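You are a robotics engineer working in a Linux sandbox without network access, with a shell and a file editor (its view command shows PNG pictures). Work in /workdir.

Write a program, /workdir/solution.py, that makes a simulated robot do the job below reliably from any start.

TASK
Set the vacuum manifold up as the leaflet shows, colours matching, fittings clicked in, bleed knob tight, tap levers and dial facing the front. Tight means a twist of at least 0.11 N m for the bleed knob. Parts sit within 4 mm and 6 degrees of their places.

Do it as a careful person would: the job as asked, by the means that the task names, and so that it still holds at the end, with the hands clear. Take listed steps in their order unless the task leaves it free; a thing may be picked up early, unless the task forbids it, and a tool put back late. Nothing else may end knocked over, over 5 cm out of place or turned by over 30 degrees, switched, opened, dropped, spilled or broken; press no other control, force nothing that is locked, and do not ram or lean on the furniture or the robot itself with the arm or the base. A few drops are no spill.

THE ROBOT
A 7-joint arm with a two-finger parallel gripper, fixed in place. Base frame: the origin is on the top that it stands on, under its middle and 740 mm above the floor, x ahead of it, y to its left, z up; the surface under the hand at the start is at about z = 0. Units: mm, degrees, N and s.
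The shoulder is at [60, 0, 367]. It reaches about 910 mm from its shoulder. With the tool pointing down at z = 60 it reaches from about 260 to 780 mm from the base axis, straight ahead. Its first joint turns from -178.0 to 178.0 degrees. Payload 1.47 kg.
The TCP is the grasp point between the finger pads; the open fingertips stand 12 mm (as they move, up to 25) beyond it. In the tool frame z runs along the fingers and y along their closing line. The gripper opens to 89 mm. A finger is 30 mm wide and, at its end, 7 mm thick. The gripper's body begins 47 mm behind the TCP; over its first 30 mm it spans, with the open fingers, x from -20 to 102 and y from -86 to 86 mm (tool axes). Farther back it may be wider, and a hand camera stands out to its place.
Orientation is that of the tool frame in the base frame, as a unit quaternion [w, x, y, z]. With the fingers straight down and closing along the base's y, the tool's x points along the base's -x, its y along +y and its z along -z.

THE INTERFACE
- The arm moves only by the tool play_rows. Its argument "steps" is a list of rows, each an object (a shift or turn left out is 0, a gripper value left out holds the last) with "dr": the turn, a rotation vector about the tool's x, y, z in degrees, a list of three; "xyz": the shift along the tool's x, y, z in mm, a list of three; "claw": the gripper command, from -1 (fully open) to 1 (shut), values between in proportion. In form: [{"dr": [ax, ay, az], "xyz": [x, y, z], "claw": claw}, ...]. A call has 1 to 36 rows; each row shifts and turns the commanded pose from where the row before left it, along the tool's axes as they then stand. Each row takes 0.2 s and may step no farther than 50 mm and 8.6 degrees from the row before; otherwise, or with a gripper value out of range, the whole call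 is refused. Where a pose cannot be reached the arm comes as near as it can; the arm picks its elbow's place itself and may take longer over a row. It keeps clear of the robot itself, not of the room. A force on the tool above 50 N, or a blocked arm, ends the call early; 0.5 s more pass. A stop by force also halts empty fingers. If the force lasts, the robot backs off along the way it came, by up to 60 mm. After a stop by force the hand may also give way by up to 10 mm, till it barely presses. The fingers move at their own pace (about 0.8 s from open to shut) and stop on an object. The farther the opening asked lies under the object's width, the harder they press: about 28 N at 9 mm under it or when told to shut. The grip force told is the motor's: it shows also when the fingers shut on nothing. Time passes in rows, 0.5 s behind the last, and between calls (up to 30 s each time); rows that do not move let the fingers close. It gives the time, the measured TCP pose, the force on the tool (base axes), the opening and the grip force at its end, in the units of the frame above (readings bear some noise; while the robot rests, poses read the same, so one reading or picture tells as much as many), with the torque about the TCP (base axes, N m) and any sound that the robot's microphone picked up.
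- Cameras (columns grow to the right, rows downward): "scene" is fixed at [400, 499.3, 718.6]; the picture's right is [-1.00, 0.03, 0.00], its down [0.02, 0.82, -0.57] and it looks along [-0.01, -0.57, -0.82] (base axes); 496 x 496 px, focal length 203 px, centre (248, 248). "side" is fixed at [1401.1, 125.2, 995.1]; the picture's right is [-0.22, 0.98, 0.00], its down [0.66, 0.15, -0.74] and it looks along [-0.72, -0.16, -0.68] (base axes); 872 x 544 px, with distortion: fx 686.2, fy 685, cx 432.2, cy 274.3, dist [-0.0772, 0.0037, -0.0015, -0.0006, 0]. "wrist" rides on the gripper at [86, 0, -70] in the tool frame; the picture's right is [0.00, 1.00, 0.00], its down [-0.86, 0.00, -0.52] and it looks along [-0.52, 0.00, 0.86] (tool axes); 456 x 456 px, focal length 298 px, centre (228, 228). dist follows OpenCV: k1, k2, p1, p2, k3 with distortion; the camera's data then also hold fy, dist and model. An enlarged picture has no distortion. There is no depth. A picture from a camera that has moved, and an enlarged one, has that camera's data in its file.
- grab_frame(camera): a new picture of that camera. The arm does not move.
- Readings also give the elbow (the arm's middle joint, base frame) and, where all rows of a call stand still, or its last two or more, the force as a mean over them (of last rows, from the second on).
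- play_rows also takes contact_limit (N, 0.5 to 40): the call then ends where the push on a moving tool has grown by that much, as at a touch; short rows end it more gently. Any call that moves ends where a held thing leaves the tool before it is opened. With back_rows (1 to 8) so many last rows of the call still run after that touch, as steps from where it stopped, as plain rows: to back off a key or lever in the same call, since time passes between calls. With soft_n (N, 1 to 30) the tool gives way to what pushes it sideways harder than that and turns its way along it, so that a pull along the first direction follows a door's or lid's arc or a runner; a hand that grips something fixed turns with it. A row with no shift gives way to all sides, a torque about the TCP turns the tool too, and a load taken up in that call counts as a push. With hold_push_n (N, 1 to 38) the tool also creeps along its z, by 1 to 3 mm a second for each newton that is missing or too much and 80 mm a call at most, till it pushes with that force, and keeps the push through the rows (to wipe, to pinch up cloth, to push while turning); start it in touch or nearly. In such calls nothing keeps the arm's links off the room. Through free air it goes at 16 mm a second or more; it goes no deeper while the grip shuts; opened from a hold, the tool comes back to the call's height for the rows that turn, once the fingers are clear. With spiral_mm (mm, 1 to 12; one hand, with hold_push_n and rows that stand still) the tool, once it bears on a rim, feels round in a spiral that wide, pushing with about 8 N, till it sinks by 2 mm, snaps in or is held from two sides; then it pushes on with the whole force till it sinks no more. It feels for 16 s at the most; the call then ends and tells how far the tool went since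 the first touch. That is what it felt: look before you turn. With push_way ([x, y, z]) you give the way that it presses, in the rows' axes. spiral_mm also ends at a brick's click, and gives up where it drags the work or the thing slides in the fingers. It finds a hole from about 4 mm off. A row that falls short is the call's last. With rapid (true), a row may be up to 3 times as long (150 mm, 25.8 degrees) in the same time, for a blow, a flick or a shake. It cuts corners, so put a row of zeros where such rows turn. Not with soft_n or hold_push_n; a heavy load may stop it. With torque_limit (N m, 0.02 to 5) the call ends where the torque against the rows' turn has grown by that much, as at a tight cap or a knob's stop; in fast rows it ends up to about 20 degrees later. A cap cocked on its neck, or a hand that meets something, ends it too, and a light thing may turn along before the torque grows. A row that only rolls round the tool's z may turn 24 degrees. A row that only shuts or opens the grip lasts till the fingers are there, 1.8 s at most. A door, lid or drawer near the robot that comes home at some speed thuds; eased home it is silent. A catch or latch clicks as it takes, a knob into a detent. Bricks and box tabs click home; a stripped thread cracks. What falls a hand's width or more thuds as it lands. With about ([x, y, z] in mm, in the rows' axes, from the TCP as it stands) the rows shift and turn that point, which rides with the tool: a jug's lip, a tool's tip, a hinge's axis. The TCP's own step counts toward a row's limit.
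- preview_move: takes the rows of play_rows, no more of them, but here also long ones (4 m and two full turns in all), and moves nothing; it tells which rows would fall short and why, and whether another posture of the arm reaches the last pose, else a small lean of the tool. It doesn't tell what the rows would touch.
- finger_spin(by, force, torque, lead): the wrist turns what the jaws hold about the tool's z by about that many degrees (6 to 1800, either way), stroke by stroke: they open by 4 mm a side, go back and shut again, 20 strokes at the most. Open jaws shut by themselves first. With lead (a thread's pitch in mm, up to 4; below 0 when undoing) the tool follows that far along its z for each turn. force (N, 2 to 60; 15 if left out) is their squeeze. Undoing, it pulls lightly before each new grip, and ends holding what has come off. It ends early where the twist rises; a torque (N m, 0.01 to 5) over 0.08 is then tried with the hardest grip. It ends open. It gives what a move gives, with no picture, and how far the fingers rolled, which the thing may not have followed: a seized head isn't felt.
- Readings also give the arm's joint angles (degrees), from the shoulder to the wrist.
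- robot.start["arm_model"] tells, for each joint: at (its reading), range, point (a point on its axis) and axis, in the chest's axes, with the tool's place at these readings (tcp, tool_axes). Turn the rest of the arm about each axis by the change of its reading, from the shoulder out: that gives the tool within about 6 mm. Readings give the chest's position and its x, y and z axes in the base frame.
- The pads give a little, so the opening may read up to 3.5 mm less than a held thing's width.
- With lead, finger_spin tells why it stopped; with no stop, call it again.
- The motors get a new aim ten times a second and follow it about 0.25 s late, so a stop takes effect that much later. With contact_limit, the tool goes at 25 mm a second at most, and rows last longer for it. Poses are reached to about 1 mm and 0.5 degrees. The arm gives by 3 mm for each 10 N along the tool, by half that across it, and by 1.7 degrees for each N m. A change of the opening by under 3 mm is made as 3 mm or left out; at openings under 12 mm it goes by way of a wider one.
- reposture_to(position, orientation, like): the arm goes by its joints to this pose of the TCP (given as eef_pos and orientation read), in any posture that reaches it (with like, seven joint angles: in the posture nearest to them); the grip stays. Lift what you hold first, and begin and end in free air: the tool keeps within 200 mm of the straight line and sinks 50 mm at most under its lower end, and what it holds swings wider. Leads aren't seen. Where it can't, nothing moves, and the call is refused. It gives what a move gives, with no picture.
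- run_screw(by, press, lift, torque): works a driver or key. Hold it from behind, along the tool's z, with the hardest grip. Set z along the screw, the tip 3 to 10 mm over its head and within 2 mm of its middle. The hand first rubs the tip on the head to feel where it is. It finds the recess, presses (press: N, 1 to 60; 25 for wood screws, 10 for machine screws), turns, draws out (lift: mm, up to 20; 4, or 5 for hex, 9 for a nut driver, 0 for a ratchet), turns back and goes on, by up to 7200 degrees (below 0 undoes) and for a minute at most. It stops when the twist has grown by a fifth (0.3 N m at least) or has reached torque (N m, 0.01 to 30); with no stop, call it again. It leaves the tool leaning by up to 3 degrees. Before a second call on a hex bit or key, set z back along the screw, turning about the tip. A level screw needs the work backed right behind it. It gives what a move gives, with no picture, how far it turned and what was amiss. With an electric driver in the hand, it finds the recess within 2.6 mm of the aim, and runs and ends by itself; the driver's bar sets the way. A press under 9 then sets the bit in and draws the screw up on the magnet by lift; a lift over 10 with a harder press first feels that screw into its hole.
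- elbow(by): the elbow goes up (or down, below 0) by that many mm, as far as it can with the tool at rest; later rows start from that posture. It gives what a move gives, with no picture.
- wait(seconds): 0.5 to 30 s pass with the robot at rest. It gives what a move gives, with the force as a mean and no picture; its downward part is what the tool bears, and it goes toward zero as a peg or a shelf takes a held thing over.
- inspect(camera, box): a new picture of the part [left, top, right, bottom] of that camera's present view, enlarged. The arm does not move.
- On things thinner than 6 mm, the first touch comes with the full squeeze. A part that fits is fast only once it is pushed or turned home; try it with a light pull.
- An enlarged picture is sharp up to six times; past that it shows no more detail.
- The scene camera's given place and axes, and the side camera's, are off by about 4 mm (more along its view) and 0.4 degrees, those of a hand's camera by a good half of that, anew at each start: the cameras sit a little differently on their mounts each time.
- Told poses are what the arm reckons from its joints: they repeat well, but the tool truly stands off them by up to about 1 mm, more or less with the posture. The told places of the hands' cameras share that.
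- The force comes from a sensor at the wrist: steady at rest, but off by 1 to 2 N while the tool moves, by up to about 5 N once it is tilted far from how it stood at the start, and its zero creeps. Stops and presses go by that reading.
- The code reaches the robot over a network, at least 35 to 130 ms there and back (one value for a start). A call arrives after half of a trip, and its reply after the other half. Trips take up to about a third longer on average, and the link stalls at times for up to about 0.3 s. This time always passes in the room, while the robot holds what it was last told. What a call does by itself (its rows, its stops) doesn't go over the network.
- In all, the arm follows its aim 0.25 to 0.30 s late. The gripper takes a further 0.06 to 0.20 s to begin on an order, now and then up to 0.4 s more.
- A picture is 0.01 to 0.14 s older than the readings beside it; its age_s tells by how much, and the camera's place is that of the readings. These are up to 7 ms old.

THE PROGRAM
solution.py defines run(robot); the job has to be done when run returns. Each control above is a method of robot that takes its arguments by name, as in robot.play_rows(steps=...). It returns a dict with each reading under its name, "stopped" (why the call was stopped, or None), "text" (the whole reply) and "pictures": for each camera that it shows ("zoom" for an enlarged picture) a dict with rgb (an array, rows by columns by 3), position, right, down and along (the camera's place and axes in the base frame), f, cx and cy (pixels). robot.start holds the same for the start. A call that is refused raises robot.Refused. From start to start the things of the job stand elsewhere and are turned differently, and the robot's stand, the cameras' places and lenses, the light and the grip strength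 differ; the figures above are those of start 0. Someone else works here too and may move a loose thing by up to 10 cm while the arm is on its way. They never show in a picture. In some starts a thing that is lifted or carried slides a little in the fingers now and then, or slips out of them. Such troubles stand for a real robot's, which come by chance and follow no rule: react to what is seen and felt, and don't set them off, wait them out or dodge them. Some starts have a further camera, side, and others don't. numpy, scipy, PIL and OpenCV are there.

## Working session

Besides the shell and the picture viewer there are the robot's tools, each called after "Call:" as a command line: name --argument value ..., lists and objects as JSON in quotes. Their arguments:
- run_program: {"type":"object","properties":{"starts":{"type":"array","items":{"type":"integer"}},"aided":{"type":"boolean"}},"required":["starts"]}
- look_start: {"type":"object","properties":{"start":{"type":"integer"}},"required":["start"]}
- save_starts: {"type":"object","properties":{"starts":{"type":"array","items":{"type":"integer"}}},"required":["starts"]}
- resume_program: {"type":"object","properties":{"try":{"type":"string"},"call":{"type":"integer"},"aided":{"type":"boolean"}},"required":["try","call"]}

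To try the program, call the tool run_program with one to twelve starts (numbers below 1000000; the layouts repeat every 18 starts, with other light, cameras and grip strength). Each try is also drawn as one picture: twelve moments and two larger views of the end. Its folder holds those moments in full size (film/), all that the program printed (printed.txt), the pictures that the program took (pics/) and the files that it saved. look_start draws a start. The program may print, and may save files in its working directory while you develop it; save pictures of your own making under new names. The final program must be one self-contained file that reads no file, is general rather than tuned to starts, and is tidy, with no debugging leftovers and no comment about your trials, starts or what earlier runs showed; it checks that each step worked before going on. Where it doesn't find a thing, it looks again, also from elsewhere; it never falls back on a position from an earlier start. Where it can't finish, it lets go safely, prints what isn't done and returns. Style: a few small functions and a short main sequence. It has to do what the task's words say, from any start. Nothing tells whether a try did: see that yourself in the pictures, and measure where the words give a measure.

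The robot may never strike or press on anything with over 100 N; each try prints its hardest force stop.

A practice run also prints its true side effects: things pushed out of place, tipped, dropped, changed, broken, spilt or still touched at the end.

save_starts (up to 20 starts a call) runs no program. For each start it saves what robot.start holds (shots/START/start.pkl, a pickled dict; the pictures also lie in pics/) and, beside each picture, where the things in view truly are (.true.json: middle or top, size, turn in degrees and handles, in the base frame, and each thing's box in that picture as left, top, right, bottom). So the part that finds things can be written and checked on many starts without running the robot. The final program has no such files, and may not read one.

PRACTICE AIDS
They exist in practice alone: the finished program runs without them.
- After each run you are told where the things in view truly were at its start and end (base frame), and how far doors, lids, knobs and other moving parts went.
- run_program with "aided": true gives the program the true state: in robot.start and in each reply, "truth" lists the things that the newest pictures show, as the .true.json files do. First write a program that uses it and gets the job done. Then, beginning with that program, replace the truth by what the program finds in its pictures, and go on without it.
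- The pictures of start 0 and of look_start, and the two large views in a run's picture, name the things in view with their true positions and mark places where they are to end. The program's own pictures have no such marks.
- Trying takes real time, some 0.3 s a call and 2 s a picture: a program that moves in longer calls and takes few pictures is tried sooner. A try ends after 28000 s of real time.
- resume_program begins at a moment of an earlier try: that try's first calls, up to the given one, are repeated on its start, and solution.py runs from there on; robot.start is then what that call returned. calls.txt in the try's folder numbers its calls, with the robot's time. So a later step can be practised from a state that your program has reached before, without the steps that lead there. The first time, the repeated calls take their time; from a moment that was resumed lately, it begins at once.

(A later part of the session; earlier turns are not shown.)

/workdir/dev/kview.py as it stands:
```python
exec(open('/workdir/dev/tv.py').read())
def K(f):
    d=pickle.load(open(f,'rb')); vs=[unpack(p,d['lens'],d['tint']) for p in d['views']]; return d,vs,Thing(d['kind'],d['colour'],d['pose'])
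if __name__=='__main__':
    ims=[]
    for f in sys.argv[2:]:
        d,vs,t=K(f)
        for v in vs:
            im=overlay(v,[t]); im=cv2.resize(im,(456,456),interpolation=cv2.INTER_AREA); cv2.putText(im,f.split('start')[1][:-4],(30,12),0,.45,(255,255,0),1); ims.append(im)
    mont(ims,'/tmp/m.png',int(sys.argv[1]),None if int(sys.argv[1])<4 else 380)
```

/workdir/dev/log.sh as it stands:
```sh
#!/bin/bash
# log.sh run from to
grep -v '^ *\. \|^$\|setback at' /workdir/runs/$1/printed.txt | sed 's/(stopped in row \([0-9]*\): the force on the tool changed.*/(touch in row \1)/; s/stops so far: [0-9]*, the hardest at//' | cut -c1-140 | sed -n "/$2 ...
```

```bash
cd /workdir; sed -n 225,250p runs/042_start58/printed.txt | cut -c1-170; echo; sed -n 275,300p runs/042_start60/printed.txt | cut -c1-170;  echo; sed -n 212,236p runs/042_start61/printed.txt | cut -c1-170; echo; sed -n 295,318p runs/042_start64/printed.txt | cut -c1-170
```

```text
      . [ 0.2 -0.1  0.9] [ 0.   0.2 -3.3] eased  
    seen [ 0.7  0.1  4.  -0.4 -1.   0. ] lik 0.88 2
      . [0.1 0.3 2.6] [-0.2 -1.3  0. ] [ 0.4 -1.2 -2.2]  
      . [-0.4  0.2  6.9] [ 1.5 -0.8  0.2] [ 1.1 -0.9 -4.4]  
      . [-0.6  0.2  9.4] [ 0.8 -0.7  0.1] [-0.2 -1.2 -6.6]  
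      . [-0.8  0.  12.3] [ 0.6 -0.2  0. ] [-0.9 -1.6 -8.8]  
      . [-0.9  0.1 15.1] [ 0.8 -0.3  0. ] [ -1.6  -2.6 -11. ]  
      . [-1.2 -0.1 17.6] [ 0.7 -0.6 -0.2] [ -2.5  -3.5 -13.2]  
      . [-1.4  0.  20.6] [-0.2 -0.5 -0.6] [ -3.5  -4.1 -15.4]  
      . [-1.3  0.  23.1] [-0.6 -1.  -1. ] [ -3.7  -4.9 -17.6]  
      . [-1.6  0.  24.9] [ 0.5 -1.4 -1.2] [ -3.4  -5.1 -19.8]  
    pushed to 2.8 lean [-1.3  0.5  0. ] SNAP
    seen [-0.6  0.3 -0.7  0.2  0.5  0. ] lik 0.88 2
  host lid [ 0. -0.  0.] lik 0.65 2
blue cartridge #1410 DETOUR slants 0 0 w 17.4 31.4  lik 0.91 at [ 116. -190.    9.]
    hover lik 0.87 shown 1.00
    held 0.70 
  host lid [-0.2 -0.2  0. ] lik 0.68 2
blue cartridge #1453 direct slants 60 30 w 17.4 31.4  lik 0.90 at [ 123. -248.    9.]
    hover lik 0.90 shown 1.00
    held 0.54 SLID [-2.8  1.5 -2.1] 0.77
    held 0.74 
    down [-0.3  0.3  7.2] F [-0.2 -0.6  0.3] w 16.6 stops so far: 1, the hardest at 50 N | row 5: touch
      . [0.6 0.5 2.8] [-0.2 -0.1 -0.1] [-0.9 -0.7 -2.2]  
      . [1.2 0.9 6. ] [-0.3 -0.1  0. ] [-1.1 -1.  -4.4]  
      . [-0.8 -0.7  9.6] [-0.1  0.1 -0.1] [-1.  -1.  -6.6]  

      . [ 1.  -0.5  2.7] [-1.1 -0.1 -0.3] [-1.1  0.1 -2.2]  
      . [-0.5 -0.3  5.7] [-0.5 -0.9 -1. ] [-0.5  0.1 -4.4]  
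      . [ 0.  -1.6  9.7] [-0.4 -0.8 -1.3] [-1.4  0.9 -6.6]  
      . [ 0.2 -2.  13. ] [-0.4 -0.7 -1.5] [-2.1  0.9 -8.8]  
      . [ 0.3 -1.3 14.4] [-0.3 -1.2 -3.1] [ -2.6   0.5 -11. ]  
      . [ 0.4 -2.5 16.2] [-0.4 -1.  -3.3] [ -3.3   1.1 -13.2]  
      . [ 2.3 -1.1  0.9] [-0.4 -1.6 -3.2] eased  
    seen [ 0.2 -0.1  4.4  0.7 -1.6  0. ] lik 0.91 2
      . [0.  0.1 2.2] [ 0.9 -0.2  0.1] [ 0.9 -0.6 -2.2]  
      . [-0.3  0.4  4.9] [ 2.2 -0.2 -0.2] [ 1.  -0.9 -4.4]  
      . [-0.1  0.6  7.8] [ 1.6 -0.4  0. ] [-0.3 -1.  -6.6]  
      . [-0.5  1.  12.5] [ 1.8 -0.7 -0.1] [-0.9 -0.8 -8.8]  
      . [-0.4  0.6 14.8] [ 1.9  0.1 -0.4] [ -2.   -0.1 -11. ]  
      . [-0.7  0.8 17.7] [ 0.9 -0.3 -0.8] [ -3.1  -0.4 -13.2]  
      . [-0.8  0.7 19.2] [ 1.2 -0.1 -1.1] [ -3.4  -0.2 -15.4]  
      . [-0.9  1.  21.8] [ 1.2 -0.6 -1.3] [ -4.   -0.2 -17.6]  
    pushed to 4.1 lean [-2.1  0.7  0. ] SNAP
    seen [-0.3  0.1 -0.4  0.3 -0.3 -0. ] lik 0.91 2
  host lid [ 0.  -0.3 -0. ] lik 0.67 2
blue cartridge #1592 direct slants 60 30 w 17.4 31.4  lik 0.91 at [ 206. -209.    9.]
    hover lik 0.93 shown 1.00
    held 0.69 SLID [-1.8  1.5 -1.4] 0.81
    held 0.77 
    down [0.2 0.8 7.4] F [-0.1  0.   0.9] w 17.9 stops so far: 1, the hardest at 50 N | row 4: touch
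      . [ 0.3 -0.3  2.7] [-0.1  0.1  0. ] [-1.1  0.2 -2.2]  
      . [-0.2  0.9  6.1] [ 0.  -0.1  0. ] [-1.9  0.1 -4.4]  

      . [ 1.7 -1.8  1.6] [-1.7 -0.6 -3.7] eased  
    seen [-0.3  0.   4.4 -0.5 -2.5  0. ] lik 0.92 2
      . [-0.3 -0.1  2.7] [ 0.9 -1.3  0.1] [ 0.7 -1.8 -2.2]  
      . [-0.5  0.1  6.3] [ 1.7 -2.7  0. ] [ 0.3 -2.9 -4.4]  
      . [-0.6  0.1  8.4] [ 0.7 -2.2 -0.1] [-1.  -2.6 -6.6]  
      . [-0.9  0.8 11.8] [ 1.  -2.6 -0.1] [-1.4 -2.7 -8.8]  
      . [-1.3  0.7 16.4] [ 1.7 -2.5 -0.1] [ -2.3  -2.  -11. ]  
      . [-0.7  0.2 18.6] [ 1.2 -1.8 -0.3] [ -4.1  -1.5 -13.2]  
      . [-1.3  0.5 21.7] [ 0.4 -2.4 -0.7] [ -5.   -2.  -15.4]  
      . [-1.3  0.7 24.8] [ 0.6 -2.8 -1.2] [ -5.5  -1.7 -17.6]  
      . [-1.3  0.5 26.7] [ 0.2 -2.2 -1.5] [ -6.2  -0.9 -19.8]  
    pushed to 3.5 lean [-1.8  2.6  0. ] SNAP
    seen [-0.3  0.1 -0.1  0.9 -1.   0. ] lik 0.92 2
  host lid [-0.2 -0.4  0. ] lik 0.74 2
green cartridge #1335 DETOUR slants 38 38 w 17.4 61.4 SWIVEL 35 lik 0.90 at [385.  -9.   9.]
    hover lik 0.92 shown 1.00
    held 0.46 SLID [-3.3  0.9 -1.9] 0.80
  host lid [0.2 0.3 0. ] lik 0.75 2
green cartridge #1372 direct slants 60 30 w 17.4 31.4  lik 0.90 at [  59. -280.    9.]
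    hover lik 0.93 shown 1.00
    held 0.54 SLID [-2.2  1.5 -0.2] 0.75
    held 0.74 
    down [-0.1  0.7  7.3] F [ 0.3 -1.   1.4] w 16.7 stops so far: 1, the hardest at 50 N | row 5: touch
      . [0.3 0.2 3. ] [-0.3  0.  -0.1] [-1.1  0.3 -2.2]  
      . [0.8 0.4 6.1] [-0.4  0.  -0.1] [-1.6  0.7 -4.4]  

    down [ 0.  -0.8  6.9] F [ 0.1 -0.4  0.5] w 17.6 row 5: touch
      . [0.6 0.9 2.6] [-0.2 -0.3 -0.3] [-0.9 -0.7 -2.2]  
      . [-0.2  0.6  6.6] [-0.1 -0.5 -0.8] [-1.2 -0.5 -4.4]  
      . [-0.5 -0.2 10.3] [-0.5 -0.1 -1.6] [-2.1 -0.3 -6.6]  
      . [ 0.3  0.2 12.9] [-0.8 -0.3 -1.8] [-2.7 -1.  -8.8]  
      . [-0.2 -0.1 14.9] [-1.1 -0.1 -3.2] [ -2.6  -1.3 -11. ]  
      . [-1.7  0.3 19.2] [-0.8 -0.1 -3.7] [ -2.5  -1.9 -13.2]  
      . [-0.1  0.4 -0.3] [-0.9 -0.3 -3.4] eased  
    seen [ 0.3 -0.   3.8  1.1 -0.6  0. ] lik 0.92 2
      . [-0.2 -0.3  2.5] [-0.5  0.7 -0.2] [-0.2  0.8 -2.2]  
      . [-0.6 -0.1  5.4] [-0.1  0.9 -0.2] [ 0.   0.8 -4.4]  
      . [-0.4  0.2  9.6] [1.  1.1 0. ] [-0.4  0.7 -6.6]  
      . [-0.3 -0.3 12.2] [ 0.4  2.2 -0.2] [-1.8  0.5 -8.8]  
      . [-1.  -0.3 15.2] [-0.1  1.5 -0.4] [ -2.5  -1.  -11. ]  
      . [-1.1 -0.4 18. ] [-0.1  0.7 -1. ] [ -3.2  -1.9 -13.2]  
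      . [-1.  -0.4 20.6] [-0.5  0.8 -1.4] [ -3.9  -2.  -15.4]  
    pushed to 3.5 lean [-0.7 -1.5  0. ] SNAP
    seen [ 0.8 -0.4 -0.9  0.  -0.8 -0. ] lik 0.90 2
  host lid [-0.1 -0.   0. ] lik 0.67 2
blue cartridge #1746 direct slants 31 60 w 17.4 31.4  lik 0.89 at [40. 99.  9.]
    hover lik 0.78 shown 1.00
    held 0.49 SLID [-0.2  1.4  0.1] 0.83
    down [1.1 0.3 6.3] F [-1.3  1.2  1.8] w 17.6 stops so far: 1, the hardest at 50 N | row 5: touch
      . [0.9 0.7 2.5] [-1.  -0.2 -0.3] [-0.9 -0.6 -2.2]  
```

```bash
cd /workdir; dev/log.sh 042_start63 '^blue vial' '^lid' 50; echo; dev/log.sh 042_start64 '^gauge' '^red tap' 70; echo;  dev/log.sh 042_start60 '^carrier' '^red vial' 30
```

```text
blue vial #260 direct slants 0 0 w 18.6 32.6  lik 0.89 at [ 150. -186.   30.]
    hover lik 0.98 shown 1.00
    held 0.86 
    down [-0.7  1.1 26. ] F [-0.1  0.4  0.5] w 18.4 row 4: touch
    down [-0.8  0.7 24.1] F [1.4 0.9 0.8] w 18.4 row 2: touch
    down [-0.4  1.2 25.6] F [-0.1  0.3  0.4] w 18.4 row 4: touch
    down [-1.   0.4 24. ] F [1.  0.7 1.1] w 18.4 row 2: touch
    held 0.81 
    down [ 0.6 -0.9 26.1] F [-0.3  0.3  1. ] w 18.4 row 4: touch
    down [-0.8 -2.6 23.9] F [0.1 1.9 1.7] w 18.4 row 2: touch
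    down [ 0.8  2.8 27.9] F [0.  0.4 1.1] w 18.4 row 3: touch
    down [-0.7  1.9 23.5] F [-0.1  0.4  0.5] w 18.4 row 2: touch
    down [-0.9 -1.2 23.8] F [1.8 0.3 0.6] w 18.4 row 5: touch
    down [ 1.3 -1.4 26.4] F [0.  0.3 0.6] w 18.4 row 4: touch
    down [ 0.2 -1.8 23.7] F [-0.5  1.1  1.3] w 18.4 row 3: touch
    held 0.76 
    down [-1.1  2.5 27.7] F [0.2 0.1 0.9] w 18.4 row 4: touch
    down [-1.   1.4 23.6] F [1.  0.1 1. ] w 18.4 row 2: touch
    down [-1.3 -2.6 27.3] F [0.5 0.3 0.5] w 18.4 row 4: touch
    down [-1.1 -1.1 23.3] F [3.7 1.6 1.2] w 18.4 row 3: touch
    down [ 2.4  1.6 26.7] F [0.2 0.2 0.3] w 18.4 row 4: touch
    down [-0.2  1.2 23.4] F [0.2 0.2 0.3] w 18.4 row 3: touch
    down [-2.7  1.  26.6] F [0.4 0.2 0.4] w 18.4 row 4: touch
    down [-1.1  0.7 23. ] F [3.1 0.6 0.9] w 18.4 row 3: touch
    held 0.56 
    down [ 1.9 -3.6 27.2] F [0.2 0.2 1.1] w 18.4 row 4: touch
    down [-0.1 -2.5 23.3] F [0.6 1.6 1.5] w 18.4 row 3: touch
Trying again: the blue vial does not go in.
    held 0.51 
  host carrier [ 0.3 -1.8  0.4] lik 0.85 2
blue vial #386 direct slants 0 0 w 18.6 32.6  lik 0.88 at [ 151. -187.   30.]
    hover lik 0.98 shown 1.00
    held 0.65 
    down [-0.1 -0.2  0.7] F [-0.1  0.2  0.8] w 17.6 row 10: touch
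  host manifold [-0.1  0.1  0.1] lik 0.74 2
lid #427 direct slants 0 0 w 13.5 27.5  lik 0.92 at [-181.  -34.   32.]

gauge #624 DETOUR slants 0 0 w 40 54  lik 0.79 at [ 248. -187.   11.]
    hover lik 0.81 shown 1.00
    held 0.62 SLID [-1.1  1.5  0.4] 0.84
  host manifold [ 0.   0.1 -0. ] lik 0.64 2
gauge #664 direct slants 52 38 w 40 54  lik 0.81 at [  91. -280.   11.]
    hover lik 0.72 shown 1.00
Trying again: the hand was held up (stopped in row 4: the held thing left the tool; the commanded pose is now the measured one).
  host manifold [ 0.5 -0.2 -0. ] lik 0.63 2
gauge #707 DETOUR slants 0 0 w 40 54  lik 0.78 at [ 132. -230.   11.]
    hover lik 0.68 shown 1.00
    held 0.67 SLID [-1.   1.2  0.4] 0.83
  host manifold [-0.4  0.1  0. ] lik 0.62 2
gauge #750 direct slants 60 30 w 40 54  lik 0.78 at [  90. -281.   10.]
    hover lik 0.81 shown 1.00
    held 0.61 
    down [ 0.8 -0.1 10.2] F [-0.6 -0.2  0.2] w 39.2 row 4: touch
    down [ 0.2  0.9 10.2] F [-0.5  0.1  0.8] w 39.2 row 5: touch
    held 0.62 
    down [ 1.5 -1.8  9.8] F [-1.1 -0.1  1.3] w 39.2 row 5: touch
    down [2.3 1.6 9.2] F [-0.6  0.3 -0.1] w 39.2 row 5: touch
    down [-1.6 -0.3  9.3] F [-1.1 -0.2  0.2] w 39.2 row 4: touch
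    down [ 2.6 -0.4  9.2] F [-1.1 -0.5  0.7] w 38.7 row 5: touch
    held 0.40 
    down [-0.5  2.4  9.3] F [-1.1 -0.5  0.7] w 38.7 row 5: touch
    down [-1.  -2.7  9.3] F [-0.7 -0.2  0.4] w 38.7 row 5: touch
    down [3.7 1.7 8.8] F [-0.8  0.5  0.5] w 38.7 row 5: touch
    down [-1.9  1.3  9. ] F [-0.8 -0.2  0.5] w 38.7 row 5: touch
    held 0.38 SLID [-1.  -1.1 -0.8] 0.62
    down [ 1.3 -3.4 10.2] F [-1.2 -0.4  0.4] w 38.7 row 5: touch
Trying again: the gauge does not go in.
    held 0.50 
  host manifold [ 0.2  0.1 -0. ] lik 0.62 2
gauge #873 direct slants 38 52 w 40 54  lik 0.80 at [  93. -280.   10.]
    hover lik 0.76 shown 1.00
    held 0.62 SLID [ 1.7 -0.3  1.4] 0.83
    down [ 0.5  0.3 11.9] F [-1.   0.7  0.3] w 39.6 row 4: touch
    down [ 0.1  0.4 11.8] F [-0.8  0.7  0.4] w 39.6 row 4: touch
    held 0.60 SLID [ 0.  -1.2 -1.3] 0.84
    down [ 0.9 -0.7 12.7] F [-1.2  0.4 -0.2] w 39.6 row 4: touch
    down [ 1.6  2.1 11.8] F [-1.   0.8 -0.4] w 39.6 row 4: touch
    down [-2.  -0.4 12. ] F [-0.6  0.4 -0.1] w 39.6 row 4: touch
    down [ 2.6 -0.7 11.8] F [-1.2  0.8  0.2] w 39.2 row 4: touch
    held 0.27 SLID [-1.9 -2.  -4.3] 0.88
    held 0.90 
    down [-0.8  1.6 10.7] F [-1.3  0.1  0.5] w 39.2 row 4: touch
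    down [-1.7 -3.3 10.8] F [-1.3  0.1 -0.3] w 39.2 row 4: touch
    down [3.7 1.  9.7] F [-1.   0.7  0.9] w 39.2 row 5: touch
    down [-1.8  1.3 10.4] F [-1.5  0.1  0.2] w 39.2 row 4: touch
    held 0.89 
    down [ 2.  -1.8 10.3] F [-1.4  0.   0.3] w 39.2 row 4: touch
Trying again: the gauge does not go in.
    held 0.47 SLID [-0.1 -0.5 -1.1] 0.88
  host manifold [-0.1  0.1 -0.1] lik 0.64 2
gauge #994 direct slants 38 52 w 40 54  lik 0.82 at [  96. -280.   11.]
    hover lik 0.80 shown 1.00
    held 0.76 
    down [-0.   0.9  1.1] F [-1.5  0.3  1.4] w 40.0 row 7: touch
    seen [   0.8   -0.2    0.8    0.4    0.2 -165. ] lik 0.66 2
    turned [-0.2  0.2  1.1] F [ 0.9  1.  -0.2] w 22.0 
    seen [ -1.8   3.1   0.9   2.9   4.8 -64.5] lik 0.79 2
    turned [ 0.2 -0.1  0.4] F [-0.2 -0.2  0.1] w 22.0 
    seen [ 1.3 -1.1  0.9 -0.7 -1.7  0.1] lik 0.78 2
    pushed to 0.0 lean [-0.  0.  0.] SNAP
    seen [-0.5 -0.6 -0.5 -0.4  1.2  0.6] lik 0.78 2
  host lid [-0.2  0.2  0.1] lik 0.98 2
red tap #1113 direct slants 0 0 w 22 36  lik 0.86 at [250.  31.  27.]

carrier #86 direct slants 0 0 w 16 30  lik 0.80 at [-291.   -9.   38.]
    hover lik 0.83 shown 1.00
Trying again: the hand was held up (stopped in row 4: the held thing left the tool; the commanded pose is now the measured one).
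  host manifold [ 0.  -0.2  0. ] lik 0.87 2
carrier #118 direct slants 0 0 w 16 30  lik 0.79 at [-291.   -5.   38.]
    hover lik 0.83 shown 1.00
Trying again: the hand was held up (stopped in row 4: the held thing left the tool; the commanded pose is now the measured one).
  host manifold [ 0. -0. -0.] lik 0.87 2
carrier #147 direct slants 0 0 w 16 30  lik 0.79 at [-291.   -8.   38.]
    hover lik 0.80 shown 1.00
    held 0.71 
    down [-0.5 -0.   0.1] F [-0.5 -0.1  1.1] w 14.0 row 11: touch
    seen [-0.4  0.5 -0.7  0.   0.1  0. ] lik 0.88 2
  host carrier [ 0.2  0.3 -0. ] lik 0.85 2
red vial #194 direct slants 0 0 w 18.6 32.6  lik 0.92 at [213.  97.  30.]
```

```bash
cd /workdir; sed -n '/^blue vial #260/,/Trying/p' runs/042_start63/printed.txt | cut -c1-110 | head -24; ls runs/042_start64/k*gauge*; rm -f /tmp/m.png; OMP_NUM_THREADS=1 python3 dev/kview.py 4 $(ls runs/042_start64/k0[789]*{hover,held}_gauge* runs/042_start64/k10*{hover,held}_gauge* | sort | sed -n '3,16p')
```

```text
blue vial #260 direct slants 0 0 w 18.6 32.6  lik 0.89 at [ 150. -186.   30.]
    hover lik 0.98 shown 1.00
    held 0.86 
    down [-0.7  1.1 26. ] F [-0.1  0.4  0.5] w 18.4 row 4: touch
      . [2.7 0.7 1.9] [-0.5 -0.5 -1.9] [-1.2 -0.9 -3. ]  
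    down [-0.8  0.7 24.1] F [1.4 0.9 0.8] w 18.4 row 2: touch
    down [-0.4  1.2 25.6] F [-0.1  0.3  0.4] w 18.4 row 4: touch
      . [3.1 0.5 2.2] [-1.  -0.8 -1.6] [-1.2 -0.9 -3. ]  
    down [-1.   0.4 24. ] F [1.  0.7 1.1] w 18.4 row 2: touch
    held 0.81 
    down [ 0.6 -0.9 26.1] F [-0.3  0.3  1. ] w 18.4 row 4: touch
      . [1.3 2.1 3.2] [-1.1 -1.4 -1.9] [-1.2 -0.9 -3. ]  
    down [-0.8 -2.6 23.9] F [0.1 1.9 1.7] w 18.4 row 2: touch
    down [ 0.8  2.8 27.9] F [0.  0.4 1.1] w 18.4 row 3: touch
      . [0.3 0.2 0.2] [-1.4 -1.  -3.6] [-1.2 -0.9 -3. ]  
    down [-0.7  1.9 23.5] F [-0.1  0.4  0.5] w 18.4 row 2: touch
    down [-0.9 -1.2 23.8] F [1.8 0.3 0.6] w 18.4 row 5: touch
      . [ 1.6 -1.   8.1] [-0.1 -0.2  0. ] [-1.2 -0.9 -3. ]  
    down [ 1.3 -1.4 26.4] F [0.  0.3 0.6] w 18.4 row 4: touch
      . [0.7 0.  3. ] [ 0.  -0.5 -2.8] [-1.2 -0.9 -3. ]  
    down [ 0.2 -1.8 23.7] F [-0.5  1.1  1.3] w 18.4 row 3: touch
    held 0.76 
    down [-1.1  2.5 27.7] F [0.2 0.1 0.9] w 18.4 row 4: touch
      . [3.  0.6 0. ] [-0.4 -1.3 -3.6] [-1.2 -0.9 -3. ]  
runs/042_start64/k0631_hover_gauge.pkl
runs/042_start64/k0641_held_gauge.pkl
runs/042_start64/k0675_hover_gauge.pkl
runs/042_start64/k0715_hover_gauge.pkl
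runs/042_start64/k0727_held_gauge.pkl
runs/042_start64/k0761_hover_gauge.pkl
runs/042_start64/k0773_held_gauge.pkl
runs/042_start64/k0788_held_gauge.pkl
runs/042_start64/k0812_held_gauge.pkl
runs/042_start64/k0836_held_gauge.pkl
runs/042_start64/k0850_held_gauge.pkl
runs/042_start64/k0880_hover_gauge.pkl
runs/042_start64/k0891_held_gauge.pkl
runs/042_start64/k0905_held_gauge.pkl
runs/042_start64/k0929_held_gauge.pkl
runs/042_start64/k0932_held_gauge.pkl
runs/042_start64/k0956_held_gauge.pkl
runs/042_start64/k0968_held_gauge.pkl
runs/042_start64/k0998_hover_gauge.pkl
runs/042_start64/k1009_held_gauge.pkl
runs/042_start64/k1026_seen_gauge.pkl
runs/042_start64/k1049_seen_gauge.pkl
runs/042_start64/k1071_seen_gauge.pkl
runs/042_start64/k1096_seen_gauge.pklls: cannot access 'runs/042_start64/k10*hover_gauge*': No such file or directory
```

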